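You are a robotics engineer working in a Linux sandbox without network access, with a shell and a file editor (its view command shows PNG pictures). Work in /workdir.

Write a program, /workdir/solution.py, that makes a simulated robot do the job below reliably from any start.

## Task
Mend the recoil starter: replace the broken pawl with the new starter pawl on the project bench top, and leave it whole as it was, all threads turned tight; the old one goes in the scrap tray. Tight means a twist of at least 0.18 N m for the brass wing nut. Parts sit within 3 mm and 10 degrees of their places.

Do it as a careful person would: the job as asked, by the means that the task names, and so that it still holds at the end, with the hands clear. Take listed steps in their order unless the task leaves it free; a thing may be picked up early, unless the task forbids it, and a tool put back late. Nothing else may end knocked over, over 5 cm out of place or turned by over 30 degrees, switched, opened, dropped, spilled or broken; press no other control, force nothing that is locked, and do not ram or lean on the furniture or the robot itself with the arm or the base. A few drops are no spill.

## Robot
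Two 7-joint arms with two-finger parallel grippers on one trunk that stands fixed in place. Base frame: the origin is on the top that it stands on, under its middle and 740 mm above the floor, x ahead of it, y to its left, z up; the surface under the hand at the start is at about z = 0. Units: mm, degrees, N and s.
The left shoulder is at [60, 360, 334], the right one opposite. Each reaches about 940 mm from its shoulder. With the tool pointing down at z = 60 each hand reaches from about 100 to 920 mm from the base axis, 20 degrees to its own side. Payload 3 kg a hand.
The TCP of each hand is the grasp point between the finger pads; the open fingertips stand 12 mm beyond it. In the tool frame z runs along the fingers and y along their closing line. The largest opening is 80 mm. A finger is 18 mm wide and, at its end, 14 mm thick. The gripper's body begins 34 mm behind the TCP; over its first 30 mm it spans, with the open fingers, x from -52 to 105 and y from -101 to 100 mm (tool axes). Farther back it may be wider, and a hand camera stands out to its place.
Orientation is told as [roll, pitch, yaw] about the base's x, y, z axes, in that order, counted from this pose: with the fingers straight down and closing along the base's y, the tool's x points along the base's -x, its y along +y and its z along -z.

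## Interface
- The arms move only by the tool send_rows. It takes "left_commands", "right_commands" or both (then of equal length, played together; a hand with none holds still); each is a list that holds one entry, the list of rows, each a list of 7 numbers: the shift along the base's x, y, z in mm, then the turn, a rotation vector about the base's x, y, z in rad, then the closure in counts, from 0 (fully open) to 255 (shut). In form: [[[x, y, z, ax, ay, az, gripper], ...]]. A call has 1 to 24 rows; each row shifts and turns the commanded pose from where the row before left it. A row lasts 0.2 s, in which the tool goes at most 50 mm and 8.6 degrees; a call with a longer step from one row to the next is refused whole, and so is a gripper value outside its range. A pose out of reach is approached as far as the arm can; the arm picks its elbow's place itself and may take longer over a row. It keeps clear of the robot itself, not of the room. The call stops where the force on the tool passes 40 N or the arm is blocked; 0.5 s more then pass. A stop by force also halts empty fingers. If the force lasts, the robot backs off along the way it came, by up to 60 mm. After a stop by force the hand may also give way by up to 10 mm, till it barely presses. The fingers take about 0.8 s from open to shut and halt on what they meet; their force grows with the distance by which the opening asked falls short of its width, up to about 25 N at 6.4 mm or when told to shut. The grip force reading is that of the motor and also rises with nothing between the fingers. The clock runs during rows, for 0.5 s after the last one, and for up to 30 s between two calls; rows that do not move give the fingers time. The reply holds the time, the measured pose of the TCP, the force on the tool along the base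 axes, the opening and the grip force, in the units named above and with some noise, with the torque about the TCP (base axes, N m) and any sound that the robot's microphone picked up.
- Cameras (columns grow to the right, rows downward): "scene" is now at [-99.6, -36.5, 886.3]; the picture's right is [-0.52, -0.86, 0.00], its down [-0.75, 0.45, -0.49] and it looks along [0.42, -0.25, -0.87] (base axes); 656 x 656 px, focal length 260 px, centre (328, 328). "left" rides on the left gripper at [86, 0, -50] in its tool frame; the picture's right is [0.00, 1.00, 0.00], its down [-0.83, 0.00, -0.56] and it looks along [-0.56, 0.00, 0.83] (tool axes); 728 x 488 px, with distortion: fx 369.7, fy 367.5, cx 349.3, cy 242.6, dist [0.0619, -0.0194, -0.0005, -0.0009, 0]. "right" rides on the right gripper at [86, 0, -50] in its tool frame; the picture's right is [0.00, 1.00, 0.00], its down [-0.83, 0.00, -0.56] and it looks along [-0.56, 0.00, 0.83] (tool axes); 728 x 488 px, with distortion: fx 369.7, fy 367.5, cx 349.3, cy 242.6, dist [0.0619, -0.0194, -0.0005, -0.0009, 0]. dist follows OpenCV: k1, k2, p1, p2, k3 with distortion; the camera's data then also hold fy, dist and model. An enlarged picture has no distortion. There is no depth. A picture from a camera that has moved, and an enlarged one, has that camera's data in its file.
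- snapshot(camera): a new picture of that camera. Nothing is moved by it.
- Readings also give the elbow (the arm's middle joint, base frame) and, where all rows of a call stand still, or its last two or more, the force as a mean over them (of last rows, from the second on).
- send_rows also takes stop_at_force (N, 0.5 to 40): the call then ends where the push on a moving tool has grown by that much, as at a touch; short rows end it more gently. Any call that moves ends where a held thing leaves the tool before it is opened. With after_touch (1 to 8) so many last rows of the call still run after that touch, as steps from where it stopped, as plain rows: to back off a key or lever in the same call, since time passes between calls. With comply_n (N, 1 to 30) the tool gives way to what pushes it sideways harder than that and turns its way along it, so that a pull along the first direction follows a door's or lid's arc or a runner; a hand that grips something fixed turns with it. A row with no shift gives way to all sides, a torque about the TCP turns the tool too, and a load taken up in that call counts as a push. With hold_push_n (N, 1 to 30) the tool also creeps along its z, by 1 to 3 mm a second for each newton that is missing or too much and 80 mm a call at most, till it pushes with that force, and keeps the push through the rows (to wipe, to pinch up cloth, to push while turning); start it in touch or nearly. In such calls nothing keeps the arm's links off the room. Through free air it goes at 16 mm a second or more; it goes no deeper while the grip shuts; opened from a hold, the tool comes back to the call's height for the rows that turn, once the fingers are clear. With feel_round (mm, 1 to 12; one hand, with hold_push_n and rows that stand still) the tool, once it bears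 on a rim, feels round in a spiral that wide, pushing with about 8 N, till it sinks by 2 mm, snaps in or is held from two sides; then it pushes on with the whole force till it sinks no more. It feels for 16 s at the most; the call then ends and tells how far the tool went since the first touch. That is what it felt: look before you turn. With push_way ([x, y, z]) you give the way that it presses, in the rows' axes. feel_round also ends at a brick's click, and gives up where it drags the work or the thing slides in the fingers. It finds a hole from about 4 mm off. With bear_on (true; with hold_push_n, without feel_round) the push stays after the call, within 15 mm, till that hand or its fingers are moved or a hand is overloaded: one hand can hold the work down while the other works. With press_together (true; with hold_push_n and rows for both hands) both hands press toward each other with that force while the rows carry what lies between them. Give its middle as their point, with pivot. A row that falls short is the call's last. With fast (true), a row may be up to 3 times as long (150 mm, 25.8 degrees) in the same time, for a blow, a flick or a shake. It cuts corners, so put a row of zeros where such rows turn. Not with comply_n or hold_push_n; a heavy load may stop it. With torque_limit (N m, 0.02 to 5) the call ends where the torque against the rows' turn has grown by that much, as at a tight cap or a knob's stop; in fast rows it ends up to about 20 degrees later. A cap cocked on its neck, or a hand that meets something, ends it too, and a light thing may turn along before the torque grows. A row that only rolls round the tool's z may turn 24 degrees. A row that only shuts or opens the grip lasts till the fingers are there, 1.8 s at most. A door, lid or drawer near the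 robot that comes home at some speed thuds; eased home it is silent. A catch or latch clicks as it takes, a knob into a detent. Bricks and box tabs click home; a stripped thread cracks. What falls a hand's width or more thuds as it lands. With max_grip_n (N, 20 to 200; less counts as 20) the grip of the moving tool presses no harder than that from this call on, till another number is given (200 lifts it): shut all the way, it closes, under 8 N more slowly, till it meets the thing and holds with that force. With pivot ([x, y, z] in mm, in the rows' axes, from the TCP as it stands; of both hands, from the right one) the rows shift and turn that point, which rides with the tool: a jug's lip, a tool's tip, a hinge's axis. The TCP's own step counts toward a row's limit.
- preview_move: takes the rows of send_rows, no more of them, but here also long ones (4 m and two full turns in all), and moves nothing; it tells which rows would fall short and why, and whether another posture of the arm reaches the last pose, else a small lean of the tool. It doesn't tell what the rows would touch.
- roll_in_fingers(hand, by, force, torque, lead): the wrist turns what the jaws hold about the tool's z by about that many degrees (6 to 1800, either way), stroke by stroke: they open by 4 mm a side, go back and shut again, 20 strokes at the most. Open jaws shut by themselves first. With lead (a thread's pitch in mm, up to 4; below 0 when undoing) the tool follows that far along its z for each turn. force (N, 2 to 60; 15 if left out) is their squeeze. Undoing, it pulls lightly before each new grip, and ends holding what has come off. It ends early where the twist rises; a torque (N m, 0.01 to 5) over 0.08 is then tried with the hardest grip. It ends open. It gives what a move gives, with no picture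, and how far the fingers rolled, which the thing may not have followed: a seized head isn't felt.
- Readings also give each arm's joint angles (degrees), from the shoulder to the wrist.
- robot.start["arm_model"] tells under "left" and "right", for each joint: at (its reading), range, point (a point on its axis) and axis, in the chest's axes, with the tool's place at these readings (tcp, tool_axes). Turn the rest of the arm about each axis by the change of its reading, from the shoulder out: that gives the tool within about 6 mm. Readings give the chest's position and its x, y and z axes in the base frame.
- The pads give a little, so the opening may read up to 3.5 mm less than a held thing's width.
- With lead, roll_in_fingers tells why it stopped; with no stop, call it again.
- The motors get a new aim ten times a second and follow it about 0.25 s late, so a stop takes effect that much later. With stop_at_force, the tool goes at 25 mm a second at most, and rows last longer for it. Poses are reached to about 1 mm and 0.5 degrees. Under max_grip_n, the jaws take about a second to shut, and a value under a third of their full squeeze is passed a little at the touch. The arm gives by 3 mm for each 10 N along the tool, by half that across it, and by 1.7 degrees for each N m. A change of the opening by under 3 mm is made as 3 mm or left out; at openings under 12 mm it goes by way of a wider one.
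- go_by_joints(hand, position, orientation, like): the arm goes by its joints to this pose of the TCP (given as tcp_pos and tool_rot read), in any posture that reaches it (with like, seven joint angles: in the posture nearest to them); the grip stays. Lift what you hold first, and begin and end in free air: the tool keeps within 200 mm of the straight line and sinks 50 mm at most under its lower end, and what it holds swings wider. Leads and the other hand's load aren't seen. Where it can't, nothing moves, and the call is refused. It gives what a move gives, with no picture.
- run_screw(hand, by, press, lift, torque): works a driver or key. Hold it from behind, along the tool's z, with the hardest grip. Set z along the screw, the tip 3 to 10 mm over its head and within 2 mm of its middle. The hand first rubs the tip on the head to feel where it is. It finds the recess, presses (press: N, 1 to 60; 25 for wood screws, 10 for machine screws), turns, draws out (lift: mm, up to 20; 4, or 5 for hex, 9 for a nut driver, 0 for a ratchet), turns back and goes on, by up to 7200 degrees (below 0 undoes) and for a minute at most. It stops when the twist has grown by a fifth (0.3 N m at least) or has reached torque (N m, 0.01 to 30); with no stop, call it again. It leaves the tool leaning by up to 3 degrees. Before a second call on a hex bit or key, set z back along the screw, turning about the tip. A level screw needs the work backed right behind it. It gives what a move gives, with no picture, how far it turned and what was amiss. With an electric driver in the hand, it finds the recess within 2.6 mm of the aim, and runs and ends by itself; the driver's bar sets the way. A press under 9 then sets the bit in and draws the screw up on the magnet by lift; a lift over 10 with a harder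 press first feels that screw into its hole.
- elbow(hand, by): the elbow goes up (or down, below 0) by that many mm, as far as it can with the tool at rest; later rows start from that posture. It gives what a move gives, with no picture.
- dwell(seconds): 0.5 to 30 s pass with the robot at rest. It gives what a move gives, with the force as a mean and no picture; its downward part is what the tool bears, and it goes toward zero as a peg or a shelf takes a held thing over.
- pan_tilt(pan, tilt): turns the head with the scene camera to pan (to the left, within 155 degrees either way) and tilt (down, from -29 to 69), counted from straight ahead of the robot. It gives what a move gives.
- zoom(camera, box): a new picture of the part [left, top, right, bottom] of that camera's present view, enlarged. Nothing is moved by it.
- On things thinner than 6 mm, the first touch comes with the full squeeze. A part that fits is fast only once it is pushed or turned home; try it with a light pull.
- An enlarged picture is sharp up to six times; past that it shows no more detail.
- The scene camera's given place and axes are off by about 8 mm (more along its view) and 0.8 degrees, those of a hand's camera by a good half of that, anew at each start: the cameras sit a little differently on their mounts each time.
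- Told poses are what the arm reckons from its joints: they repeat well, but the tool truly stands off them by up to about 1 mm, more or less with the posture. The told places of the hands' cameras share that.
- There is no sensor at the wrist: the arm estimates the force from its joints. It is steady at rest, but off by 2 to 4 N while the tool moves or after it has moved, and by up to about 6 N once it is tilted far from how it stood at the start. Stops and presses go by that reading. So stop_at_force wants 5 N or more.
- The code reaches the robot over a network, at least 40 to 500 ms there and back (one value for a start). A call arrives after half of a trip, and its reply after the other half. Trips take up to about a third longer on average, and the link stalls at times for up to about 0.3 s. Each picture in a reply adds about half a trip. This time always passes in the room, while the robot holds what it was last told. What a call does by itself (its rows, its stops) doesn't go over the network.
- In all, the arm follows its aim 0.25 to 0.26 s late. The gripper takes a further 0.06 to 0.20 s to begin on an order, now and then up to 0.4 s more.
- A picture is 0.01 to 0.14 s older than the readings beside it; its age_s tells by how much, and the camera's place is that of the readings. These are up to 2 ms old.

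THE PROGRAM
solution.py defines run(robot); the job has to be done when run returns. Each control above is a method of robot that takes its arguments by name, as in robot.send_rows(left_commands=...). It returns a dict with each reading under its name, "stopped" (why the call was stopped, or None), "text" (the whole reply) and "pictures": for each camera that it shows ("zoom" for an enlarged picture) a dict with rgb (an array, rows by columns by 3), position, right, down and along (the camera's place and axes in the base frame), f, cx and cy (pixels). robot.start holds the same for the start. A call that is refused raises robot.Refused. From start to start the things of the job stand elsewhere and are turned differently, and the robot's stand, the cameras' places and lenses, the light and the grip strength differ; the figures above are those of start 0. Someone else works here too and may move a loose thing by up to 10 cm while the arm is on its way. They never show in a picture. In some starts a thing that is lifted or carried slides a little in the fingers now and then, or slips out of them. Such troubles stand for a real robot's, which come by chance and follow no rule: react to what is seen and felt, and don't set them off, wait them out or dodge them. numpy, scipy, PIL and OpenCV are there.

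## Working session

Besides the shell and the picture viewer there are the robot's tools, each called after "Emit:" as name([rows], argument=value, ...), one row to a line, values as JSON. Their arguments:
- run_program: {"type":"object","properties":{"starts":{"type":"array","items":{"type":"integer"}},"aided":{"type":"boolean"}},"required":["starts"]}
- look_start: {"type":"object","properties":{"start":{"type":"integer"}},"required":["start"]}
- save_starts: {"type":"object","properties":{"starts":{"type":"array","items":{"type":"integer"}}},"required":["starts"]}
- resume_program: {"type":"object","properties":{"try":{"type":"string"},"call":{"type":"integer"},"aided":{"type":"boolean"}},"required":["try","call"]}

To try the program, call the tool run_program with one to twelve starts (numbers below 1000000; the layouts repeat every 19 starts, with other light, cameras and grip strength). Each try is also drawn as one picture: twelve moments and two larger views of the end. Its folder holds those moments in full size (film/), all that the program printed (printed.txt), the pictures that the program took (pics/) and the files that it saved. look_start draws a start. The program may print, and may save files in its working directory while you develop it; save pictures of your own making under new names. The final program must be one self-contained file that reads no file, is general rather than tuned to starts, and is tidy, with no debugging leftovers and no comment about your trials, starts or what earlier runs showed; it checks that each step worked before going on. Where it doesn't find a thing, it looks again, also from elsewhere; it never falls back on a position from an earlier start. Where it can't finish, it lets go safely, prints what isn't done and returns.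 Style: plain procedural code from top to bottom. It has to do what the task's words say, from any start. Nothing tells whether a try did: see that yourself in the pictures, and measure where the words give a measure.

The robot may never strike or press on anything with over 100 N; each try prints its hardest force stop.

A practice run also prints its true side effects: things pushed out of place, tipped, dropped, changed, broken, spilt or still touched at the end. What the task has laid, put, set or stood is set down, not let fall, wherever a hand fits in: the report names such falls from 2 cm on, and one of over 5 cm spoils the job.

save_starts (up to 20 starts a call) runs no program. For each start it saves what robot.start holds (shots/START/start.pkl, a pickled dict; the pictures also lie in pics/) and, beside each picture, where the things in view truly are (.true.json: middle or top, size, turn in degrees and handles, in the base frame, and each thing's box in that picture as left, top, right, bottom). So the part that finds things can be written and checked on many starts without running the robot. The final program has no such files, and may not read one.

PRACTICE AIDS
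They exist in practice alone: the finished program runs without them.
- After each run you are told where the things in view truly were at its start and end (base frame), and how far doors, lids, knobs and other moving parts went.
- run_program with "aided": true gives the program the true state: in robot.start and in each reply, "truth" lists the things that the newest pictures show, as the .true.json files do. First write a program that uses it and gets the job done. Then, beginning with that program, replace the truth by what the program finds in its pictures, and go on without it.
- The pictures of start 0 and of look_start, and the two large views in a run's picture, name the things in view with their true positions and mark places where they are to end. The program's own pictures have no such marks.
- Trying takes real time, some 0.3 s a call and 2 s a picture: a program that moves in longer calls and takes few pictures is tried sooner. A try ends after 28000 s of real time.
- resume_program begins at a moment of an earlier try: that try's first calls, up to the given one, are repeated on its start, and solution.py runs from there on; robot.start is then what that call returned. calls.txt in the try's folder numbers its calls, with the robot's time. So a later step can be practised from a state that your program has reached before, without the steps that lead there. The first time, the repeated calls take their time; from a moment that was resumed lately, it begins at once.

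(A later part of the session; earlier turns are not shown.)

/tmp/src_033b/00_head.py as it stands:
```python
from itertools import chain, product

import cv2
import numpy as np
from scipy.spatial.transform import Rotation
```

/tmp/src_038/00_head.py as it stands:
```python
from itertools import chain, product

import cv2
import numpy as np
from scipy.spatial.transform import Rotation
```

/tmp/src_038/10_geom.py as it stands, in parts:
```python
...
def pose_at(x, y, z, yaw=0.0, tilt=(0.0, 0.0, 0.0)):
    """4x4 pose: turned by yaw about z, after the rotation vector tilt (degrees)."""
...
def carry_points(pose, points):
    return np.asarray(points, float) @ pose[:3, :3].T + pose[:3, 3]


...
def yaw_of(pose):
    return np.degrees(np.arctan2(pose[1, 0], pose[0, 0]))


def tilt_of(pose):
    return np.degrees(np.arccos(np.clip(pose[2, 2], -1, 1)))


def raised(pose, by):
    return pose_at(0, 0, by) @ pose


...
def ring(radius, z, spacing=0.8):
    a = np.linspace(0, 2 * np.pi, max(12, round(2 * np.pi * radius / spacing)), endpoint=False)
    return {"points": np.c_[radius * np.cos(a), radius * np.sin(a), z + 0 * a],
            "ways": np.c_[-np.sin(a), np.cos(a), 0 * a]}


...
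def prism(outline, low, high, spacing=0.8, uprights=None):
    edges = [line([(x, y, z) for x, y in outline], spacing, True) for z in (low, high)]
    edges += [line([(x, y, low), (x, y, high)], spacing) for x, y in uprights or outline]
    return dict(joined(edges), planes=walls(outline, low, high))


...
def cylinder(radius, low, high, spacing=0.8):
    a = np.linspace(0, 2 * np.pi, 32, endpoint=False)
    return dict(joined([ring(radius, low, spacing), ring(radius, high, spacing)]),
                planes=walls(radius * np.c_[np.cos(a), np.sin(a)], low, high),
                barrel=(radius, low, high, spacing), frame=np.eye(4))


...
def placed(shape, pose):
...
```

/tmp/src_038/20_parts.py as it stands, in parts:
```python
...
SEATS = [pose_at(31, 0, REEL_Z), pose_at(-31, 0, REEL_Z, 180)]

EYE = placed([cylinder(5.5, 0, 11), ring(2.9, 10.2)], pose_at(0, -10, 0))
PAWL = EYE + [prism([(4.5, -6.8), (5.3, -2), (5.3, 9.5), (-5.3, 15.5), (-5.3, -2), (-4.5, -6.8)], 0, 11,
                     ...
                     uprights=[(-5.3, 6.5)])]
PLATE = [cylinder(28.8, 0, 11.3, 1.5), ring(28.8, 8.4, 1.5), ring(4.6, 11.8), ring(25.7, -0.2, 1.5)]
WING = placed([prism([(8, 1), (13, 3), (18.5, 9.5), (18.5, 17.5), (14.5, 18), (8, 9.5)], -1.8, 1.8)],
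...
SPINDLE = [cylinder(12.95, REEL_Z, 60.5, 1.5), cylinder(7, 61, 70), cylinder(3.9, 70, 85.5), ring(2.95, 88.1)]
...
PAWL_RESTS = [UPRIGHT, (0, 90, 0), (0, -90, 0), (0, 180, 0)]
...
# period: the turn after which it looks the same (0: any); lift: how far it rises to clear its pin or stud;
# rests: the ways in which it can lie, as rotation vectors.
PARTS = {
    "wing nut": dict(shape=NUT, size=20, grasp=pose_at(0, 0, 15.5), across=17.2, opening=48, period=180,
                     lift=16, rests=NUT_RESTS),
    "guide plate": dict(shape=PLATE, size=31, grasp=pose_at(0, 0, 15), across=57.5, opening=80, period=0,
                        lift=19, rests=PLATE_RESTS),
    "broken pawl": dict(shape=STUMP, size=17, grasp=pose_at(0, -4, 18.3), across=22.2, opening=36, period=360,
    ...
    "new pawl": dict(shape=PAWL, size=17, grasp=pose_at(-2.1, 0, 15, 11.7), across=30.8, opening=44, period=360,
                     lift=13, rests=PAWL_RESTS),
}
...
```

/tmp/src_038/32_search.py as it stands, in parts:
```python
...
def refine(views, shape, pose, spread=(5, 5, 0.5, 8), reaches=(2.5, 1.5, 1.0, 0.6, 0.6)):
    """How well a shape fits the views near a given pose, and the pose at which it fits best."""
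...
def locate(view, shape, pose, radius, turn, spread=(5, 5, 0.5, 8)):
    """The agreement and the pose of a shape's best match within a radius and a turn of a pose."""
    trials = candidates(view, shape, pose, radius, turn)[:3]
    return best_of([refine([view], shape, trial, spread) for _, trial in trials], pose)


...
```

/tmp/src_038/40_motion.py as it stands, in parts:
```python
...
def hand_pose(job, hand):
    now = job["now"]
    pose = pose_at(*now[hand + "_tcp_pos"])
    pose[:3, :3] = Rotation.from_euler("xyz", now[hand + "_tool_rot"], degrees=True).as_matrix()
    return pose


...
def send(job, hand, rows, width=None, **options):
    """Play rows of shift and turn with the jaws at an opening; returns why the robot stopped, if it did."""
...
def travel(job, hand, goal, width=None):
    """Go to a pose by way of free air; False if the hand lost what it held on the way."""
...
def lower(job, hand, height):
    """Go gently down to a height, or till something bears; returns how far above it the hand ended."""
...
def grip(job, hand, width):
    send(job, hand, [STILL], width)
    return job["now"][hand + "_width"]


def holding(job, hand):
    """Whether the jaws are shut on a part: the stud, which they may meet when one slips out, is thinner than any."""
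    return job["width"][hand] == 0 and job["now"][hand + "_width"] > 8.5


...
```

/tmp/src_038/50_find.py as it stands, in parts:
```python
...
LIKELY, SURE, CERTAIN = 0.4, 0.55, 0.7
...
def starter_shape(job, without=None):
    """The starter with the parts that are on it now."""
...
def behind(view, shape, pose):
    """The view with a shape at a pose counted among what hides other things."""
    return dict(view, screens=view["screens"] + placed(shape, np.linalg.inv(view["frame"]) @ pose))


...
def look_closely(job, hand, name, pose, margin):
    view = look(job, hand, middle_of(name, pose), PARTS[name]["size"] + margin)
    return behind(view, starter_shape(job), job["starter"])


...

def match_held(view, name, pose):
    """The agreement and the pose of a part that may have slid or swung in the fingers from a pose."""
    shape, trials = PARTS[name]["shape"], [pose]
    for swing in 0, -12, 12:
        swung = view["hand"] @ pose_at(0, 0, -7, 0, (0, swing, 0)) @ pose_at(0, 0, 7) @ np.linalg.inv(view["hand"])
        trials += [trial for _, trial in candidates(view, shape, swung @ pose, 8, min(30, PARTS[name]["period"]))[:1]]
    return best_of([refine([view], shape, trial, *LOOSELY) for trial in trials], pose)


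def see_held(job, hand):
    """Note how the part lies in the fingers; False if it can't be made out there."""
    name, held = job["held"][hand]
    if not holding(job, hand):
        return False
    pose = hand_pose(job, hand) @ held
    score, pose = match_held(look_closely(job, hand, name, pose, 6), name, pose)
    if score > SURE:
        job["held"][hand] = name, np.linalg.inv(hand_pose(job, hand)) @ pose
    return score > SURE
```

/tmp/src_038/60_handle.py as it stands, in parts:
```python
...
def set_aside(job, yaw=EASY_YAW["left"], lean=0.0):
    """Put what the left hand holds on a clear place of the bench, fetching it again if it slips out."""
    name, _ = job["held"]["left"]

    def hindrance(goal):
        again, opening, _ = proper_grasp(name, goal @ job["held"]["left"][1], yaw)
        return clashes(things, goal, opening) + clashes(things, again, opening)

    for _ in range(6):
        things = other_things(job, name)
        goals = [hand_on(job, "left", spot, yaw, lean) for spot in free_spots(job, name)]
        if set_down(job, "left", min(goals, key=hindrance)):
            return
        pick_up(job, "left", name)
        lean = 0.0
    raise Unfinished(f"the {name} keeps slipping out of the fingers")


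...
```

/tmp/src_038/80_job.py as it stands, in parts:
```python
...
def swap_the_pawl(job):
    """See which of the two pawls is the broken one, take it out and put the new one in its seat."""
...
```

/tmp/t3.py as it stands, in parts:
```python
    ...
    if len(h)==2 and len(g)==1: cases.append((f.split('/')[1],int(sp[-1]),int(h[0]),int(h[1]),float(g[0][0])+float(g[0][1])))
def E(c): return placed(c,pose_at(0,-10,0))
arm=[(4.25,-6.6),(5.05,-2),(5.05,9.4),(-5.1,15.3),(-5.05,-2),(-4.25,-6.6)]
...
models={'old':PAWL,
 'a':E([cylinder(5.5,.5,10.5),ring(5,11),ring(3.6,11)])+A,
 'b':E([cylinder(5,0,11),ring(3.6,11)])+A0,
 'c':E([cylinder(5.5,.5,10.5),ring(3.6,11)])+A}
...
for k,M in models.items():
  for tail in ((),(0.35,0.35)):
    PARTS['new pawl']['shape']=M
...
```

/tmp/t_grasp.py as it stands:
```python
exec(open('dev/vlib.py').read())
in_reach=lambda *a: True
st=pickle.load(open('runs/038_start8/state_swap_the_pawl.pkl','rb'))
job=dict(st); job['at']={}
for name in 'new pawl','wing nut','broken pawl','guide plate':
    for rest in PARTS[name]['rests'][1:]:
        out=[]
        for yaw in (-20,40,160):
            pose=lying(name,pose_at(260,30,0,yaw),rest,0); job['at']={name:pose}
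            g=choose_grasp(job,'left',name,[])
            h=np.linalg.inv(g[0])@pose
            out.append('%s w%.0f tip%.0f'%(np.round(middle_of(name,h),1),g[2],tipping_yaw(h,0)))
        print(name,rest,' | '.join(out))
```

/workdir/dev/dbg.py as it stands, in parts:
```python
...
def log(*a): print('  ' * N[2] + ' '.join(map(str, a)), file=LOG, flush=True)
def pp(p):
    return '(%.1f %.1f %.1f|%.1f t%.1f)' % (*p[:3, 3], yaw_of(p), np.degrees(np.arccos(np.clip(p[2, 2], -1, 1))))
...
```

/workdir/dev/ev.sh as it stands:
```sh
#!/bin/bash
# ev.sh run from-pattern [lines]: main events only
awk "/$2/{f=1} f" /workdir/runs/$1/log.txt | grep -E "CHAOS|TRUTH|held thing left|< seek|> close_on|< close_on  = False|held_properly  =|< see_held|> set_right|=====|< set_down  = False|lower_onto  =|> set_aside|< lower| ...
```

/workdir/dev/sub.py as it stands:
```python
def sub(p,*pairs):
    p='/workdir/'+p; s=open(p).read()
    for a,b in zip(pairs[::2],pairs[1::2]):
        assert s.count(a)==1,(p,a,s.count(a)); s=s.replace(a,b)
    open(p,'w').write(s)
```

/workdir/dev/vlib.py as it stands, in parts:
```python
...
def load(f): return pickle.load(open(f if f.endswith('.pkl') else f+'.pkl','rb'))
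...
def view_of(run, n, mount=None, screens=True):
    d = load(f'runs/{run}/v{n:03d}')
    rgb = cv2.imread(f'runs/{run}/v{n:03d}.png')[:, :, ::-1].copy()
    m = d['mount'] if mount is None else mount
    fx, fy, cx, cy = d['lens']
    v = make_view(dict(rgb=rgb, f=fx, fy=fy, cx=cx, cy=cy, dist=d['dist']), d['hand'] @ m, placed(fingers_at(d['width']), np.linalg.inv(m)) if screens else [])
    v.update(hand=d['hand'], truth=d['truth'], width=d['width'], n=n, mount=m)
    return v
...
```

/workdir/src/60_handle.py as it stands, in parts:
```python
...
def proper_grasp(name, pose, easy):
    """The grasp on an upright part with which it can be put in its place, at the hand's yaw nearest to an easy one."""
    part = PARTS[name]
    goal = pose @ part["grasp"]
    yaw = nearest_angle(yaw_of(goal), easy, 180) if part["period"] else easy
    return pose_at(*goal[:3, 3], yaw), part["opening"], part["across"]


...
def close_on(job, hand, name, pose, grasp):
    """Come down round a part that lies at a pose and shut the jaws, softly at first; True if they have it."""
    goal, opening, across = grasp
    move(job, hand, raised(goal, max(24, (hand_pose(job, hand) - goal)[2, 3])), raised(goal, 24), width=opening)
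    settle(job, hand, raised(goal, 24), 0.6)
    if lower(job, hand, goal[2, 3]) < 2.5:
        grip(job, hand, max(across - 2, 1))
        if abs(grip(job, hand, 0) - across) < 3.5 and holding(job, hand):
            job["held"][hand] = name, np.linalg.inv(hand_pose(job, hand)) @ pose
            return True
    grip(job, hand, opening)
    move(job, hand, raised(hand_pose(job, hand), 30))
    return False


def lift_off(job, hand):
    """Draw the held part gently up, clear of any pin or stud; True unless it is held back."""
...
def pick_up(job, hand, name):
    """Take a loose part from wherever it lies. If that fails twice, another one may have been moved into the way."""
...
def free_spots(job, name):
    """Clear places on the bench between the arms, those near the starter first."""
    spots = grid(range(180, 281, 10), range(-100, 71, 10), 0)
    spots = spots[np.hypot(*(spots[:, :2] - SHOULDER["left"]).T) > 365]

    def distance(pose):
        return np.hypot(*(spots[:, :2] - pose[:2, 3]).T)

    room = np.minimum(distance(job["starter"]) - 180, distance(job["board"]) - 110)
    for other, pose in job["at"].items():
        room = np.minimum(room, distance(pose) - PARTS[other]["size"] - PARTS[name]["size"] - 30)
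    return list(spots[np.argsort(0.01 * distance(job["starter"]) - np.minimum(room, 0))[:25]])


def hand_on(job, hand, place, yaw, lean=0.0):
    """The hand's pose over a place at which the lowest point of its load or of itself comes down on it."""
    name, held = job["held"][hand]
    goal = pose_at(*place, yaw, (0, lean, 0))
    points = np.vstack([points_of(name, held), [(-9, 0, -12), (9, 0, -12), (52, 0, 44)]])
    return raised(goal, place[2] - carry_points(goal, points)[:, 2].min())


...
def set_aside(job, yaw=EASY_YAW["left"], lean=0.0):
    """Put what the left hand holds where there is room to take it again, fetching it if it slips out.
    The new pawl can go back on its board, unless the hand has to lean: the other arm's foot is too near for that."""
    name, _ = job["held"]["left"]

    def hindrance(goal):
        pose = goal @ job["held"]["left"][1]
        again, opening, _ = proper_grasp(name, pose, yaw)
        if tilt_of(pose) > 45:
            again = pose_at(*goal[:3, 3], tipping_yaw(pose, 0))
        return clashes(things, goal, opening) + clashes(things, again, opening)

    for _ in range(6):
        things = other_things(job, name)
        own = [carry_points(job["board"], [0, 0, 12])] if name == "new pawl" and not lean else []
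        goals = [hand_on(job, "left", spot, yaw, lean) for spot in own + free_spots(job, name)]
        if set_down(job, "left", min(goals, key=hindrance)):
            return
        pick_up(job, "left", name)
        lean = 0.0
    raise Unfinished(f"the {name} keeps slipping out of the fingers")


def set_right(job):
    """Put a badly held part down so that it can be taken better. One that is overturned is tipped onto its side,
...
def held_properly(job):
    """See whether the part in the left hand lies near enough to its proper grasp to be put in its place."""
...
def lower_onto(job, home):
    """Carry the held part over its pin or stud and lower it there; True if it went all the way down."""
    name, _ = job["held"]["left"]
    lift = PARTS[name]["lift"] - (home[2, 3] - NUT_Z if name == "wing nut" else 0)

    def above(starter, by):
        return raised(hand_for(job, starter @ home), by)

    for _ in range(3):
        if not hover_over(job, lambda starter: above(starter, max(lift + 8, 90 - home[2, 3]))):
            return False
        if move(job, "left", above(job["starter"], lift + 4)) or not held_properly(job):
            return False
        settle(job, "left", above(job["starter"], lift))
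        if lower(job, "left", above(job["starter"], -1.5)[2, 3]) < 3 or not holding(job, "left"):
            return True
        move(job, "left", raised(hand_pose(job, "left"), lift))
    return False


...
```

```bash
cd /workdir && cat > /tmp/t4.py <<'E'
exec(open('/tmp/t3.py').read().split('data=[]')[0])
for k,M in models.items():
    PARTS['new pawl']['shape']=M; out=[]
    for r in '041_start14','042_start18':
        for n in 18,20:
            d=load(f'runs/{r}/v{n:03d}'); j=d['job']; v=behind(view_of(r,n),SPINDLE+[p for s in SEATS for p in placed(PIN_AND_RIBS[1:],s)],j['starter'])
            seat=j['starter']@j['on']['sound pawl']
            s,p=match_held(v,'new pawl',seat); H=np.linalg.inv(v['hand'])
            out.append('%.2f %s t%.1f'%(s,carry_points(H@p,[0,-10,5])-carry_points(H@seat,[0,-10,5]),tilt_of(p)))
    print(k,out)
R=[]
for r,a,b,c,z in cases:
    d=load(f'runs/{r}/v{c:03d}')
    if not d['truth']: continue
    t=[t for t in d['truth'] if t['name']=='starter pawl' and t['centre'][2]>64]
    if not t: continue
    j=d['job']; v=behind(view_of(r,c),SPINDLE,j['starter']); row=[]
    st=[t for t in d['truth'] if t['name']=='recoil starter']
    for k,M in models.items():
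        PARTS['new pawl']['shape']=M
        s,p=match_held(v,'new pawl',v['hand']@j['held']['left'][1])
        e=v['hand'][:3,:3].T@(carry_points(p,[0,0,5.5])-t[0]['centre']); row+=[e[0],e[2]]
    sp=[t for t in d['truth'] if t['name']=='starter pawl' and t['centre'][2]<60]
    e=v['hand'][:3,:3].T@(carry_points(j['starter']@j['on']['sound pawl'],[0,0,5.5])-sp[0]['centre']) if sp else np.full(3,np.nan)
    R.append(row+[e[0],e[2]]); print(r,'%4.0f'%yaw_of(v['hand']),np.array(R[-1]))
print(np.nanmean(R,0),np.nanstd(R,0))
E
python /tmp/t4.py
```

```text
old ['0.87 [ 0.44 -0.5  -0.32] t0.9', '0.56 [ 0.3   0.11 -0.26] t2.1', '0.79 [ 0.2  -0.49 -0.46] t2.1', '0.58 [ 2.31 -0.73 -1.6 ] t2.9']
a ['0.73 [-0.95 -0.3   0.52] t0.7', '0.67 [-0.48  0.21  0.47] t0.7', '0.68 [-0.73 -0.36  0.35] t0.7', '0.58 [-0.57 -0.2   0.52] t0.6']
b ['0.86 [-1.23 -0.29  0.63] t0.4', '0.71 [-0.12 -0.05  0.2 ] t5.6', '0.74 [-1.28 -0.31  0.64] t0.7', '0.66 [-0.17 -0.37  0.2 ] t0.4']
c ['0.75 [-1.05 -0.3   0.59] t0.7', '0.65 [-0.56  0.22  0.54] t0.8', '0.69 [-0.71 -0.36  0.35] t0.8', '0.57 [-0.45  0.08  0.65] t3.7']
037_start17   -5 [ 0.99 -0.25 -0.57  0.73 -0.76  0.82 -0.59  0.75  0.84 -0.52]
037_start2  -55 [ 1.24 -1.6  -0.65 -0.34 -0.48 -0.44 -0.54 -0.39 -0.07 -0.67]
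037_start4  -32 [ 0.96 -0.45 -0.75  0.6  -0.7   0.56 -0.75  0.6   0.71 -0.66]
037_start5  -60 [ 2.41 -1.14  0.77 -0.23  1.04 -0.37  0.8  -0.22  0.98 -0.75]
037_start9  -41 [ 0.39 -1.14 -1.21 -0.12 -1.26 -0.11 -1.09 -0.17  0.98 -0.24]
040_start14    8 [ 1.13 -0.56 -0.35  0.25 -0.19  0.17 -0.37  0.27 -0.27 -0.32]
040_start18  -19 [ 0.95 -0.42 -0.44  0.56 -0.53  0.59 -0.43  0.56  0.52 -0.4 ]
040_start3  -56 [ 1.31 -0.52 -0.41  0.56 -0.5   0.58 -0.45  0.59  0.21 -0.47]
040_start5  -61 [ 2.69 -1.17  0.81 -0.16  1.1  -0.31  0.8  -0.16  0.75 -0.93]
040_start8  -16 [ 1.14 -0.54 -0.36  0.31 -0.24  0.25 -0.28  0.29  0.05 -0.61]
[ 1.32 -0.78 -0.32  0.21 -0.25  0.17 -0.29  0.21  0.47 -0.56] [0.66 0.42 0.6  0.38 0.72 0.44 0.59 0.39 0.43 0.2 ]
```

```bash
cd /workdir && python - <<'E'
s=open('/tmp/t3.py').read()
a=s.index("def E(c)"); b=s.index("data=[]")
s=s[:a]+'''def E(c,y=-10.1): return placed(c,pose_at(0,y,0))
arm=[(4.3,-6.6),(5.1,-2),(5.2,9.45),(-5.3,15.4),(-5.1,-2),(-4.3,-6.6)]
A=[prism(arm,0,11.1,uprights=[(5.5,9.7),(-5.5,16.1)])]
A0=[prism(arm,0,11.1,uprights=[arm[2],arm[3]])]
models={'old':PAWL,
 'a':E([cylinder(5.6,.6,10.6),ring(5.1,11.1),ring(3.65,11.1)])+A,
 'd':E([cylinder(5.6,.6,10.6),ring(5.1,11.1),ring(3.65,11.1)])+A0,
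 'e':E([cylinder(5.5,0.3,10.8),ring(3.65,11.1)],-10)+[prism([(4.4,-6.7),(5.2,-2),(5.25,9.5),(-5.3,15.5),(-5.2,-2),(-4.4,-6.7)],0,11.1,uprights=[(5.3,9.5),(-5.3,15.5)])],
 'f':PAWL+E([ring(3.65,11.1)],-10)}
'''+s[b:].replace("for tail in ((),(0.35,0.35))","for tail in ((),)")
open('/tmp/t3.py','w').write(s)
E
python /tmp/t4.py | grep -v _start & python /tmp/t3.py > /tmp/t3.out; wait; cat /tmp/t3.out
```

```text
old ['0.87 [ 0.44 -0.5  -0.32] t0.9', '0.56 [ 0.3   0.11 -0.26] t2.1', '0.79 [ 0.2  -0.49 -0.46] t2.1', '0.58 [ 2.31 -0.73 -1.6 ] t2.9']
a ['0.71 [-0.23 -0.32  0.03] t0.4', '0.70 [-0.13  0.31  0.18] t0.3', '0.65 [-0.05 -0.4  -0.23] t0.3', '0.58 [ 0.1  -0.21 -0.04] t0.1']
d ['0.69 [-0.3  -0.33  0.06] t0.5', '0.70 [-0.13  0.31  0.18] t0.3', '0.60 [-0.21 -0.39 -0.15] t0.1', '0.58 [ 0.1  -0.21 -0.04] t0.1']
e ['0.68 [ 0.01 -0.27 -0.07] t0.6', '0.63 [ 0.8   0.04 -0.31] t0.4', '0.58 [ 0.18 -0.29 -0.38] t0.2', '0.51 [ 0.96 -0.47 -0.61] t1.5']
f ['0.84 [ 0.19 -0.41 -0.2 ] t1.0', '0.67 [ 2.27 -0.25 -1.15] t3.3', '0.76 [ 0.03 -0.43 -0.35] t2.1', '0.62 [ 2.2  -0.57 -1.48] t3.0']
[ 1.32 -0.78  0.42 -0.32  0.43 -0.32  0.73 -0.51  1.3  -0.79  0.47 -0.56] [0.66 0.42 0.54 0.36 0.52 0.37 0.54 0.37 0.73 0.43 0.43 0.2 ]
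22
old () 
 mean [  0.83   0.36   0.78  -0.52   0.76  -9.91 -11.74   1.14   0.69  -0.76   1.04  -9.9  -11.45   0.98   0.28] 
 std  [0.05 0.47 0.07 0.38 0.54 0.1  0.97 0.36 0.08 0.46 0.7  0.1  1.48 0.33 0.54]  min s [0.75 0.6  0.55]
a () 
 mean [  0.79   0.23   0.67  -0.27   0.13  -9.99 -12.12   0.27   0.66  -0.26   0.    -9.97 -12.37   0.38  -0.13] 
 std  [0.04 0.44 0.03 0.37 0.57 0.09 0.63 0.14 0.02 0.37 0.66 0.09 1.13 0.19 0.39]  min s [0.71 0.61 0.61]
d () 
 mean [  0.75   0.35   0.69  -0.26   0.11  -9.99 -12.23   0.34   0.68  -0.25  -0.01  -9.98 -12.51   0.42  -0.11] 
 std  [0.04 0.46 0.03 0.37 0.59 0.09 0.61 0.17 0.02 0.39 0.69 0.09 1.12 0.2  0.41]  min s [0.68 0.63 0.63]
e () 
 mean [  0.76   0.3    0.68  -0.48   0.49 -10.07 -12.05   0.57   0.66  -0.54   0.46 -10.1  -11.93   0.51  -0.03] 
 std  [0.05 0.51 0.05 0.38 0.49 0.1  1.02 0.36 0.04 0.38 0.63 0.09 1.25 0.21 0.44]  min s [0.67 0.56 0.57]
f () 
 mean [  0.84   0.32   0.83  -0.7    0.87 -10.03 -10.91   1.33   0.78  -0.97   1.21 -10.05 -10.73   1.48   0.33] 
 std  [0.05 0.46 0.04 0.39 0.54 0.08 1.05 0.25 0.05 0.41 0.77 0.09 1.86 0.41 0.55]  min s [0.75 0.71 0.68]
```

```bash
cd /workdir && python - <<'E'
exec(open('dev/sub.py').read())
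s=open('src/20_parts.py').read()
a=s.index('EYE = '); b=s.index('PLATE = [')
s=s[:a]+'''EYE = placed([cylinder(5.6, 0.6, 10.6), ring(5.1, 11.1), ring(3.65, 11.1)], pose_at(0, -10.1, 0))
PAWL = EYE + [prism([(4.3, -6.6), (5.1, -2), (5.2, 9.45), (-5.3, 15.4), (-5.1, -2), (-4.3, -6.6)], 0, 11.1,
                    uprights=[(5.5, 9.7), (-5.5, 16.1)])]
STUMP = EYE + [prism([(4.3, -6.6), (5.1, -2), (5.2, 7.5), (-0.8, 4), (-0.8, -6.6)], 0, 11.1, uprights=[(5.3, 7.5)]),
               prism([(-0.8, -6.6), (-0.8, 4), (-5.2, 6.5), (-5.1, -2), (-4.3, -6.6)], 0, 11.1,
                     uprights=[(-5.3, 6.5)])]
'''+s[b:]
open('src/20_parts.py','w').write(s)
E
cat > /tmp/t5.py <<'E'
exec(open('dev/vlib.py').read())
import re,collections
old={}; exec(''.join(open('/tmp/src_038/'+f).read()+'\n' for f in ('00_head.py','10_geom.py','20_parts.py')),old)
S=collections.defaultdict(list); LE=[]
for f in sorted(glob.glob('runs/03[578]_start*/log.txt')+glob.glob('runs/040_start*/log.txt')):
    r=f.split('/')[1]; t=open(f).read()
    for name,n in re.findall(r'> see_part \w+ (\w+ pawl).*\s+look v(\d+).*\s+< locate.*\s+< see_part  = True',t)[:14]:
        n=int(n); j=load(f'runs/{r}/v{n:03d}')['job']; v=behind(view_of(r,n),starter_shape(j),j['starter']); p=j['at'][name]
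        k=('stump' if name=='broken pawl' else 'pawl',int(round(tilt_of(p)/90)*90))
        S[k].append([locate(v,M[name]['shape'],p,12,30)[0] for M in (old['PARTS'],PARTS)])
    m=re.search(r'===== swap_the_pawl.*?look v(\d+) \S+ \S+ \S+ \S+ \S+\s+refine \[v\d+\] STUMP',t,re.S)
    if m:
        n=int(m.group(1)); j=load(f'runs/{r}/v{n:03d}')['job']; v=behind(view_of(r,n),SPINDLE,j['starter'])
        LE.append([x for A,B in ((old['STUMP'],old['PAWL']),(STUMP,PAWL)) for x in sorted(refine([v],A,j['starter']@s,(.5,.5,.3,2))[0]-refine([v],B,j['starter']@s,(.5,.5,.3,2))[0] for s in SEATS)])
for k,v in sorted(S.items()): v=np.array(v); print(k,len(v),'mean',v.mean(0),'p10',np.percentile(v,10,axis=0),'min',v.min(0))
LE=np.array(LE); print(len(LE),LE.mean(0),abs(LE).min(0))
E
python /tmp/t5.py
```

```text
('pawl', 0) 138 mean [0.82 0.76] p10 [0.71 0.68] min [0.63 0.58]
('pawl', 90) 69 mean [0.84 0.74] p10 [0.73 0.65] min [0.59 0.22]
('pawl', 180) 5 mean [0.86 0.8 ] p10 [0.81 0.75] min [0.81 0.74]
('stump', 0) 78 mean [0.86 0.82] p10 [0.79 0.79] min [0.67 0.5 ]
('stump', 90) 5 mean [0.71 0.68] p10 [0.63 0.55] min [0.58 0.48]
('stump', 180) 2 mean [0.9  0.86] p10 [0.88 0.85] min [0.87 0.85]
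36 [-0.21  0.43 -0.14  0.26] [0.13 0.36 0.13 0.23]
```

```bash
cd /workdir && cp /tmp/src_038/20_parts.py src/20_parts.py && cat > /tmp/t6.py <<'E'
exec(open('dev/vlib.py').read())
import re
for f in sorted(glob.glob('runs/03[4578]_start*/log.txt')+glob.glob('runs/040_start*/log.txt')):
    r=f.split('/')[1]; t=open(f).read(); out=[]
    for m in re.finditer(r'> close_on left (\w+ pawl) \(\S+ \S+ (\S+)\|\S+ t(\S+)\) \[\(\S+ \S+ (\S+)\|\S+ t0.0\) \S+ (\S+)\]',t):
        if m.group(1)=='broken pawl' or not 60<float(m.group(3))<120 or float(m.group(5))<25: continue
        n=int(re.findall(r'look v(\d+)',t[:m.start()])[-1]); p=load(f'runs/{r}/v{n:03d}')['job']['at'][m.group(1)]
        rest=t[m.end():]; e=rest.find('> pick_up'); rest=rest[:e]
        k=rest.find('< close_on'); ok='True' in rest[k:k+20]
        w=re.findall(r' w (\S+)',rest[:k])
        low=re.search(r'< lower left \S+ = (\S+)',rest).group(1)
        j=rest.find('> let_go')
        slip='SLIP' if ok and ('held thing left' in rest[:j] or 'CHAOS' in rest[:j]) else ''
        out.append('%s h%.1f %s w%s%s'%('down' if p[2,0]>0 else 'up',float(m.group(4))+float(low)-12-(float(m.group(2))-5.5),'ok' if ok else 'FAIL',w[-1] if ok else w[-3],slip))
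    if out: print(r,' | '.join(out))
E
python /tmp/t6.py
```

```text
034_start0 up h2.3 ok w31.3SLIP | down h1.7 FAIL w27.3 | down h1.0 ok w28.4 | up h1.1 ok w30.2SLIP | down h1.1 ok w28.4SLIP | up h2.2 ok w30.2 | up h0.7 ok w30.2 | down h2.9 ok w27.8SLIP
037_start15 down h0.6 FAIL w27.4 | down h1.8 ok w28.6
038_start12 down h1.7 ok w27.4 | down h2.4 FAIL w27.2 | down h1.1 FAIL w26.8 | down h1.3 FAIL w26.8
038_start18 up h0.3 ok w30.1SLIP | up h2.9 ok w29.9SLIP | up h2.9 ok w29.9SLIP | up h0.6 ok w29.9 | up h0.8 ok w29.9 | up h1.6 ok w29.9 | up h3.2 ok w29.9 | up h1.4 ok w29.9 | up h1.8 ok w29.9 | up h1.2 ok w29.9
038_start3 up h2.2 ok w30.0
038_start8 up h-0.1 ok w29.9
040_start12 down h0.4 FAIL w28.6 | down h1.2 FAIL w27.2 | down h0.3 FAIL w26.4 | down h0.2 FAIL w26.8 | down h1.1 ok w29.8 | up h2.1 ok w30.0
040_start14 down h1.1 FAIL w10.2 | down h0.9 FAIL w26.6 | up h2.9 FAIL w26.9 | down h0.5 FAIL w26.6 | down h0.6 FAIL w26.6 | down h2.5 FAIL w26.9 | down h0.9 FAIL w27.2 | down h1.8 FAIL w26.9 | down h0.9 FAIL w26.6 | down h1.0 FAIL w26.2 | down h0.7 FAIL w26.6 | down h1.1 FAIL w26.9 | down h2.1 FAIL w26.9 | down h2.3 FAIL w26.9 | down h2.2 FAIL w27.2 | down h3.2 FAIL w27.2 | down h0.5 FAIL w26.9
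040_start18 up h0.6 ok w30.1 | up h1.8 ok w29.9SLIP | up h2.8 ok w31.0 | up h1.6 ok w29.9 | up h0.2 FAIL w10.1 | up h3.1 ok w29.9 | up h3.4 ok w28.4 | down h1.1 FAIL w26.6 | down h2.3 FAIL w25.9 | down h2.0 FAIL w26.3 | down h1.5 FAIL w26.6 | down h0.5 FAIL w26.6 | down h1.4 FAIL w26.8 | down h0.9 FAIL w26.6 | down h1.2 FAIL w26.3 | down h10.5 FAIL w41.9 | down h2.7 FAIL w25.9 | down h1.2 FAIL w26.6
040_start3 down h1.5 FAIL w26.5 | down h1.6 FAIL w26.9 | down h2.6 FAIL w26.9 | down h1.4 FAIL w26.9 | down h1.8 ok w27.7 | down h1.6 FAIL w26.5 | down h0.7 FAIL w26.9 | down h1.8 ok w27.7 | down h2.8 FAIL w26.9 | down h1.0 FAIL w26.5 | down h2.3 FAIL w26.5 | down h0.8 FAIL w26.1 | down h0.6 FAIL w26.5 | down h0.8 ok w28.1 | up h3.0 ok w27.7 | down h0.9 FAIL w26.9 | down h2.5 ok w27.7 | up h1.3 ok w27.7 | down h1.3 FAIL w26.9 | down h2.1 ok w27.7 | down h1.1 FAIL w26.1 | down h0.9 FAIL w26.9 | up h3.5 ok w27.7
040_start5 up h2.6 ok w31.0 | up h0.8 ok w30.0 | down h1.0 FAIL w27.4 | down h1.8 ok w27.9
040_start8 up h2.6 ok w31.3 | up h1.2 ok w29.9 | down h3.2 FAIL w26.4 | down h1.5 FAIL w29.0 | down h1.4 FAIL w0.0 | down h1.6 FAIL w27.2 | down h2.4 FAIL w26.7 | down h1.2 FAIL w26.9 | down h1.1 FAIL w26.5 | down h1.2 FAIL w26.8 | down h2.8 FAIL w26.6 | down h0.9 FAIL w26.8 | down h2.7 FAIL w26.6 | down h0.9 FAIL w26.3 | down h1.2 FAIL w26.4 | down h1.4 FAIL w27.0 | down h0.7 FAIL w26.4 | down h0.9 FAIL w26.8 | down h2.3 FAIL w26.6 | down h1.2 FAIL w26.1 | down h0.4 FAIL w26.0 | down h1.1 FAIL w26.2 | down h0.8 FAIL w26.0 | down h0.8 FAIL w26.1 | down h3.3 FAIL w26.4 | down h2.7 FAIL w26.6 | down h1.1 FAIL w26.7 | down h0.9 FAIL w26.6 | down h0.7 FAIL w26.6 | down h0.5 FAIL w26.5 | down h0.2 FAIL w26.4 | down h1.0 FAIL w26.7 | down h1.1 FAIL w26.3 | down h2.5 FAIL w26.3 | down h2.7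 FAIL w26.6 | down h1.6 FAIL w26.5
```

```bash
cd /workdir && python - <<'E'
exec(open('dev/sub.py').read())
sub('src/20_parts.py',
'''EYE = placed([cylinder(5.5, 0, 11), ring(2.9, 10.2)], pose_at(0, -10, 0))''',
'''EYE = placed([cylinder(5.5, 0, 11)], pose_at(0, -10, 0))''',
'''STUMP = EYE''','''BEVELLED_PAWL = placed([cylinder(5.6, 0.6, 10.6), ring(5.1, 11.1), ring(3.65, 11.1)], pose_at(0, -10.1, 0)) + [
    prism([(4.3, -6.6), (5.1, -2), (5.2, 9.45), (-5.3, 15.4), (-5.1, -2), (-4.3, -6.6)], 0, 11.1,
          uprights=[(5.5, 9.7), (-5.5, 16.1)])]
STUMP = EYE''',
'''# rests: the ways in which it can lie, as rotation vectors.''',
'''# rests: the ways in which it can lie, as rotation vectors; finer: shapes that fit it better from very near.''',
'''lift=13, rests=PAWL_RESTS),''','''lift=13, rests=PAWL_RESTS, finer=[BEVELLED_PAWL]),''')
sub('src/50_find.py',
'''def match_held(view, name, pose):
    """The agreement and the pose of a part that may have slid or swung in the fingers from a pose."""
    shape, trials = PARTS[name]["shape"], [pose]
''','''def match_held(view, shape, pose, turn):
    """The agreement and the pose of a shape that may have slid, swung or turned in the fingers from a pose."""
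    trials = [pose]
''',
'8, min(30, PARTS[name]["period"]))[:1]]','8, turn)[:1]]',
'''    pose = hand_pose(job, hand) @ held
    score, pose = match_held(look_closely(job, hand, name, pose, 6), name, pose)
    if score > SURE:
        job["held"][hand] = name, np.linalg.inv(hand_pose(job, hand)) @ pose
    return score > SURE
''','''    part, near = PARTS[name], hand_pose(job, hand) @ held
    view = look_closely(job, hand, name, near, 6)
    for shape in [*part.get("finer", []), part["shape"]]:
        score, pose = match_held(view, shape, near, min(30, part["period"]))
        if score > SURE:
            job["held"][hand] = name, np.linalg.inv(view["hand"]) @ pose
            return True
    return False
''')
sub('src/60_handle.py',
'''if abs(grip(job, hand, 0) - across) < 3.5 and''','''if -6.5 < grip(job, hand, 0) - across < 3.5 and''',
'''    The new pawl can go back on its board, unless the hand has to lean: the other arm's foot is too near for that."""''',
'''    The new pawl can go back on its board; there the hand leans away from the other arm's foot."""''',
'''        own = [carry_points(job["board"], [0, 0, 12])] if name == "new pawl" and not lean else []
        goals = [hand_on(job, "left", spot, yaw, lean) for spot in own + free_spots(job, name)]
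''','''        goals = [hand_on(job, "left", spot, yaw, lean) for spot in free_spots(job, name)]
        if name == "new pawl":
            goals.insert(0, hand_on(job, "left", carry_points(job["board"], [0, 0, 12]), -20 if lean else yaw, lean))
''',
'''    return list(spots[np.argsort(0.01 * distance(job["starter"]) - np.minimum(room, 0))[:25]])''',
'''    return spots[np.argsort(0.01 * distance(job["starter"]) - np.minimum(room, 0))[:25]]''',
'''    """Carry the held part over its pin or stud and lower it there; True if it went all the way down."""''',
'''    """Carry the held part over its pin or stud and lower it there, feeling round for its hole if it bears too soon.
    True if it went all the way down."""''',
'''        if lower(job, "left", above(job["starter"], -1.5)[2, 3]) < 3 or not holding(job, "left"):
            return True
''','''        bottom = above(job["starter"], -1.5)[2, 3]
        if lower(job, "left", bottom) > 3 and holding(job, "left"):
            send(job, "left", [STILL] * 2, hold_push_n=6, feel_round=2)
        if hand_pose(job, "left")[2, 3] - bottom <= 3 or not holding(job, "left"):
            return True
''')
E
awk 'length>120' src/*.py; python /tmp/t_grasp.py | diff - /tmp/g1 | head -20
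cat > dev/t_tip.py <<'E'
def TEST(job):
    # stand-in for a fallen pawl: take it off its board and lay it on its side, then tip it back up, several times
    name = "new pawl"
    for k in range(3):
        log('===== round', k)
        pick_up(job, "left", name)
        g = hand_on(job, "left", carry_points(job["board"], [0, 0, 12]), -20, 56)
        if k % 2 == 0:
            set_aside(job, -30); log('turned', pp(job['at'][name]))
            g0 = proper_grasp(name, job["at"][name], -200); travel(job, "left", raised(g0[0], 40), 44); close_on(job, "left", name, job["at"][name], g0); lift_off(job, "left")
        set_aside(job, lean=56)
        for i in range(5):
            print('k', k, 'tilt %.0f' % tilt_of(job["at"][name]), 'x-up %.1f' % job["at"][name][2, 0], job['at'][name][:3, 3].round(), end='; ')
            if tilt_of(job["at"][name]) < 10: break
            pick_up(job, "left", name)
            if not held_properly(job): set_right(job)
        print()
E
dev/mkres.sh 040_start18 swap_the_pawl dev/t_tip.py
```

```text
1,3c1,3
< new pawl (0, 90, 0) [-0. -0. -8.] w31 tip0 | [ 0. -0. -8.] w31 tip0 | [-0. -0. -8.] w31 tip0
< new pawl (0, -90, 0) [ 0.   0.  -8.6] w31 tip0 | [ 0.   0.  -8.6] w11 tip90 | [ 0.   0.  -8.6] w31 tip-0
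< new pawl (0, 180, 0) [ 0.  -0.  -8.3] w31 tip0 | [ 0.  -0.  -8.3] w31 tip-0 | [ 0.  -0.  -8.3] w31 tip0
---
> new pawl (0, 90, 0) [-0.   0.8 -8. ] w31 tip0 | [-0.   0.8 -8. ] w31 tip0 | [-0.   0.8 -8. ] w31 tip0
> new pawl (0, -90, 0) [-0.  -0.8 -8.6] w31 tip0 | [ 0.  -0.4 -8.6] w11 tip90 | [-0.  -0.8 -8.6] w31 tip-0
> new pawl (0, 180, 0) [ 0.  -0.8 -8.7] w31 tip0 | [-0.   0.8 -8.7] w31 tip-0 | [-0.   0.8 -8.7] w31 tip0
9,12c9,12
< broken pawl (0, 90, 0) [-0.   0.  -8.2] w11 tip-90 | [-0.  -0.  -8.2] w11 tip-90 | [ 0.  -0.  -8.2] w11 tip90
< broken pawl (0, -90, 0) [-0.   0.  -8.4] w11 tip90 | [-0.   0.  -8.4] w11 tip90 | [-0.   0.  -8.4] w11 tip-90
< broken pawl (0, 180, 0) [ 0.   0.1 -8.3] w11 tip-90 | [ 0.   0.1 -8.3] w11 tip-90 | [-0.  -0.1 -8.3] w11 tip-90
< broken pawl (-90, 0, 0) [-0.   0.  -5.8] w11 tip-90 | [ 0.   0.  -5.8] w11 tip90 | [-0.   0.  -5.8] w11 tip-90
---
> broken pawl (0, 90, 0) [-0.   0.3 -8.2] w11 tip-90 | [-0.   0.3 -8.2] w11 tip-90 | [ 0.  -0.3 -8.2] w11 tip90
> broken pawl (0, -90, 0) [-0.  -0.3 -8.4] w11 tip90 | [-0.  -0.3 -8.4] w11 tip90 | [ 0.   0.3 -8.4] w11 tip-90
> broken pawl (0, 180, 0) [-0.   0.1 -8.6] w11 tip-90 | [-0.   0.1 -8.6] w11 tip-90 | [-0.  -0.1 -8.6] w11 tip-90
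> broken pawl (-90, 0, 0) [-0.  -0.1 -3.3] w11 tip0 | [-0.  -0.1 -3.3] w11 tip0 | [ 0.   0.1 -3.3] w11 tip-180
===== swap_the_pawl after call 139
```

Emit:
resume_program(try="040_start18", call=139, aided=true)

```text
start 18: the program ran to its end; ended at 1610 s after 568 calls; force stops 0; side effects: none; picture: runs/044_start18/film.png
truly, at the start (base frame, mm): recoil starter middle [285.0, -326.0, 44.0], turned -34.0 degrees; guide plate middle [267.0, -314.0, 68.0], turned -34.0 degrees; scrap tray inside top [476.0, -466.0, 4.0], turned -39.0 degrees; leaflet middle [668.0, -167.0, 133.0], turned -56.0 degrees; scrap tray middle [476.0, -466.0, 15.0], turned -39.0 degrees
truly, at the end (base frame, mm): recoil starter middle [298.0, -325.0, 44.0], turned -32.0 degrees; starter pawl middle [357.0, 43.0, 6.0], turned 11.0 degrees; guide plate middle [220.0, -39.0, 6.0], turned -32.0 degrees; starter pawl middle [282.0, -4.0, 6.0], turned -70.0 degrees; brass wing nut middle [282.0, -122.0, 9.0], turned -85.0 degrees; scrap tray inside top [476.0, -466.0, 4.0], turned -39.0 degrees; parts board middle [142.0, -123.0, 6.0], turned -53.0 degrees; leaflet middle [668.0, -167.0, 133.0], turned -56.0 degrees
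k 0 tilt 2 x-up 0.0 [ 254. -297.   48.]; 
k 1 tilt 90 x-up 1.0 [280.  11.  15.]; k 1 tilt 178 x-up -0.0 [286.  32.  12.]; k 1 tilt 2 x-up 0.0 [285.  -5.   1.]; 
k 2 tilt 89 x-up 1.0 [277.   7.   5.]; k 2 tilt 90 x-up 1.0 [ 149. -130.   18.]; k 2 tilt 87 x-up -1.0 [ 145. -129.   15.]; k 2 tilt 1 x-up 0.0 [282.  -4.   0.];
```

```bash
cd /workdir && dev/ev.sh 044_start18 "round 0" 150 | grep -v "match_both\|\[25[34] -29\|held_properly" | cut -c1-140 | head -110
```

```text
===== round 0
TRUTH recoil starter [298 -325 44] -32 0
TRUTH guide plate [220 -39 6] -32 0
TRUTH starter pawl [146 -119 18] -53 0
TRUTH brass wing nut [279 -100 9] -86 0
TRUTH parts board [142 -122 6] -53 0
< see_part = True (146.7 -118.7 12.7|-52.5 t0.6)
> close_on new pawl (146.7 -118.7 12.7|-52.5 t0.6) [(145.6 -117 27.7|-40.8 t0) 44 30.80]
< lower 27.75 = -0.55 
TRUTH starter pawl [147 -119 32] -53 0
> set_aside -30
TRUTH starter pawl [142 -124 29] -43 0
TRUTH starter pawl [142 -124 18] -43 0
< lower 23.54 = 3.76 
< see_part = True (142.6 -123.7 12.6|-42.1 t0.9)
> close_on new pawl (142.6 -123.7 12.6|-42.1 t0.9) [(141.3 -122.2 27.6|149.6 t0) 44 30.80]
< lower 27.62 = -0.92 
TRUTH starter pawl [143 -124 32] -43 0
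> set_aside 
TRUTH starter pawl [279 4 77] 83 0
TRUTH leaflet [668 -167 133] -56 0
TRUTH starter pawl [280 9 30] 74 56
TRUTH starter pawl [280 8 14] 75 56
TRUTH brass wing nut [280 -106 12] -85 22
TRUTH brass wing nut [280 -108 12] -85 18
TRUTH brass wing nut [280 -109 11] -85 13
< lower 15.51 = 2.09 
TRUTH starter pawl [276 7 6] -172 90
TRUTH brass wing nut [281 -111 9] -85 0
TRUTH broken pawl [304 -333 55] -33 0
TRUTH scrap tray [476 -466 15] -39 0
< seek = None (254.4 -297 48.1|146.6 t2)
===== round 1
< see_part = True (254.4 -296.2 48.4|146.7 t2)
> close_on new pawl (254.4 -296.2 48.4|146.7 t2) [(256.6 -297 63.4|-21.6 t0) 44 30.80]
< lower 63.37 = -0.27 
> set_aside 
TRUTH starter pawl [279 3 78] 84 0
TRUTH starter pawl [280 8 31] 75 56
TRUTH starter pawl [280 8 20] 75 56
< lower 15.51 = 6.19 
TRUTH starter pawl [280 6 16] -22 90
TRUTH starter pawl [276 7 6] -171 90
< seek = None (280 11.5 15.5|135.7 t89.8)
< see_part = True (278.9 11.6 15.6|135.6 t89.8)
> close_on new pawl (278.9 11.6 15.6|135.6 t89.8) [(279.1 6.1 24|-177.7 t0) 22.04 11.04]
< lower 23.95 = 0.05 
TRUTH starter pawl [280 6 16] -50 90
TRUTH starter pawl [276 7 6] -174 90
TRUTH starter pawl [280 6 30] -49 90
< see_held = True (-2.3 -5.1 -7|-51.8 t87.8)
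> set_right 
> set_aside -20.00
TRUTH starter pawl [279 21 17] 170 90
TRUTH starter pawl [276 7 6] -172 90
< lower 9.72 = 14.48 
TRUTH starter pawl [285 32 6] 65 180
< seek = None (285.7 32.2 12|64.1 t178.3)
< see_part = True (286.4 33 12.1|63.7 t178.3)
> close_on new pawl (286.4 33 12.1|63.7 t178.3) [(286.1 32.7 14.6|-116.3 t0) 42.23 31.23]
< lower 14.62 = 0.88 
TRUTH starter pawl [286 32 20] 65 180
TRUTH starter pawl [275 7 5] -172 90
< see_held = True (1.1 0.3 -4.6|-179.1 t179.6)
> set_right 
> set_aside 
TRUTH starter pawl [279 -1 77] 96 180
TRUTH starter pawl [279 8 27] 97 124
TRUTH starter pawl [275 7 5] -172 90
TRUTH starter pawl [279 8 18] 97 121
< lower 15.51 = 8.79 
TRUTH starter pawl [284 -4 6] -82 0
TRUTH starter pawl [275 7 6] -173 90
< seek = None (285.1 -4.6 1.1|-81.2 t1.6)
===== round 2
< see_part = True (284.4 -3.3 1.1|-84.3 t1.6)
> close_on new pawl (284.4 -3.3 1.1|-84.3 t1.6) [(284.6 -1 16.1|-72.6 t0) 44 30.80]
< lower 16.07 = -0.67 
TRUTH starter pawl [281 10 6] -170 90
TRUTH starter pawl [285 -4 6] -82 0
TRUTH starter pawl [285 -4 20] -82 0
TRUTH starter pawl [281 10 6] -170 90
> set_aside -30
send#160 l 11 [208 -64.6 54.6] [0.3 0.1 -50.1] row 6 (left hand): the held thing the tool
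TRUTH starter pawl [245 -35 17] -48 0
< seek = None (279.4 14.4 6.5|120.6 t90)
< set_down = False 
< see_part = True (280.3 14.7 6.4|120.8 t90)
> close_on new pawl (280.3 14.7 6.4|120.8 t90) [(281.2 9.3 14.8|-170.1 t0) 22.00 11.00]
< lower 14.76 = -0.06 
TRUTH starter pawl [281 9 20] -171 90
TRUTH starter pawl [280 20 17] -51 90
TRUTH starter pawl [245 -35 17] -48 0
TRUTH starter pawl [280 20 6] -50 90
< lower 9.75 = 3.75 
TRUTH starter pawl [280 20 6] -30 90
TRUTH starter pawl [245 -35 17] -48 0
< seek = None (245.7 -34.2 12.5|-47.3 t0.3)
> close_on new pawl (245.7 -34.2 12.5|-47.3 t0.3) [(244.3 -32.6 27.5|144.4 t0) 44 30.80]
< lower 27.53 = -0.73 
TRUTH starter pawl [246 -34 30] -49 1
TRUTH starter pawl [280 20 6] -30 90
> set_aside 
TRUTH starter pawl [279 2 77] 82 1
TRUTH starter pawl [280 9 30] 73 55
TRUTH starter pawl [280 20 6] -30 90
TRUTH starter pawl [280 8 14] 73 55
TRUTH starter pawl [279 23 6] -27 90
< lower 15.51 = 2.19 
TRUTH starter pawl [276 1 6] 176 90
```

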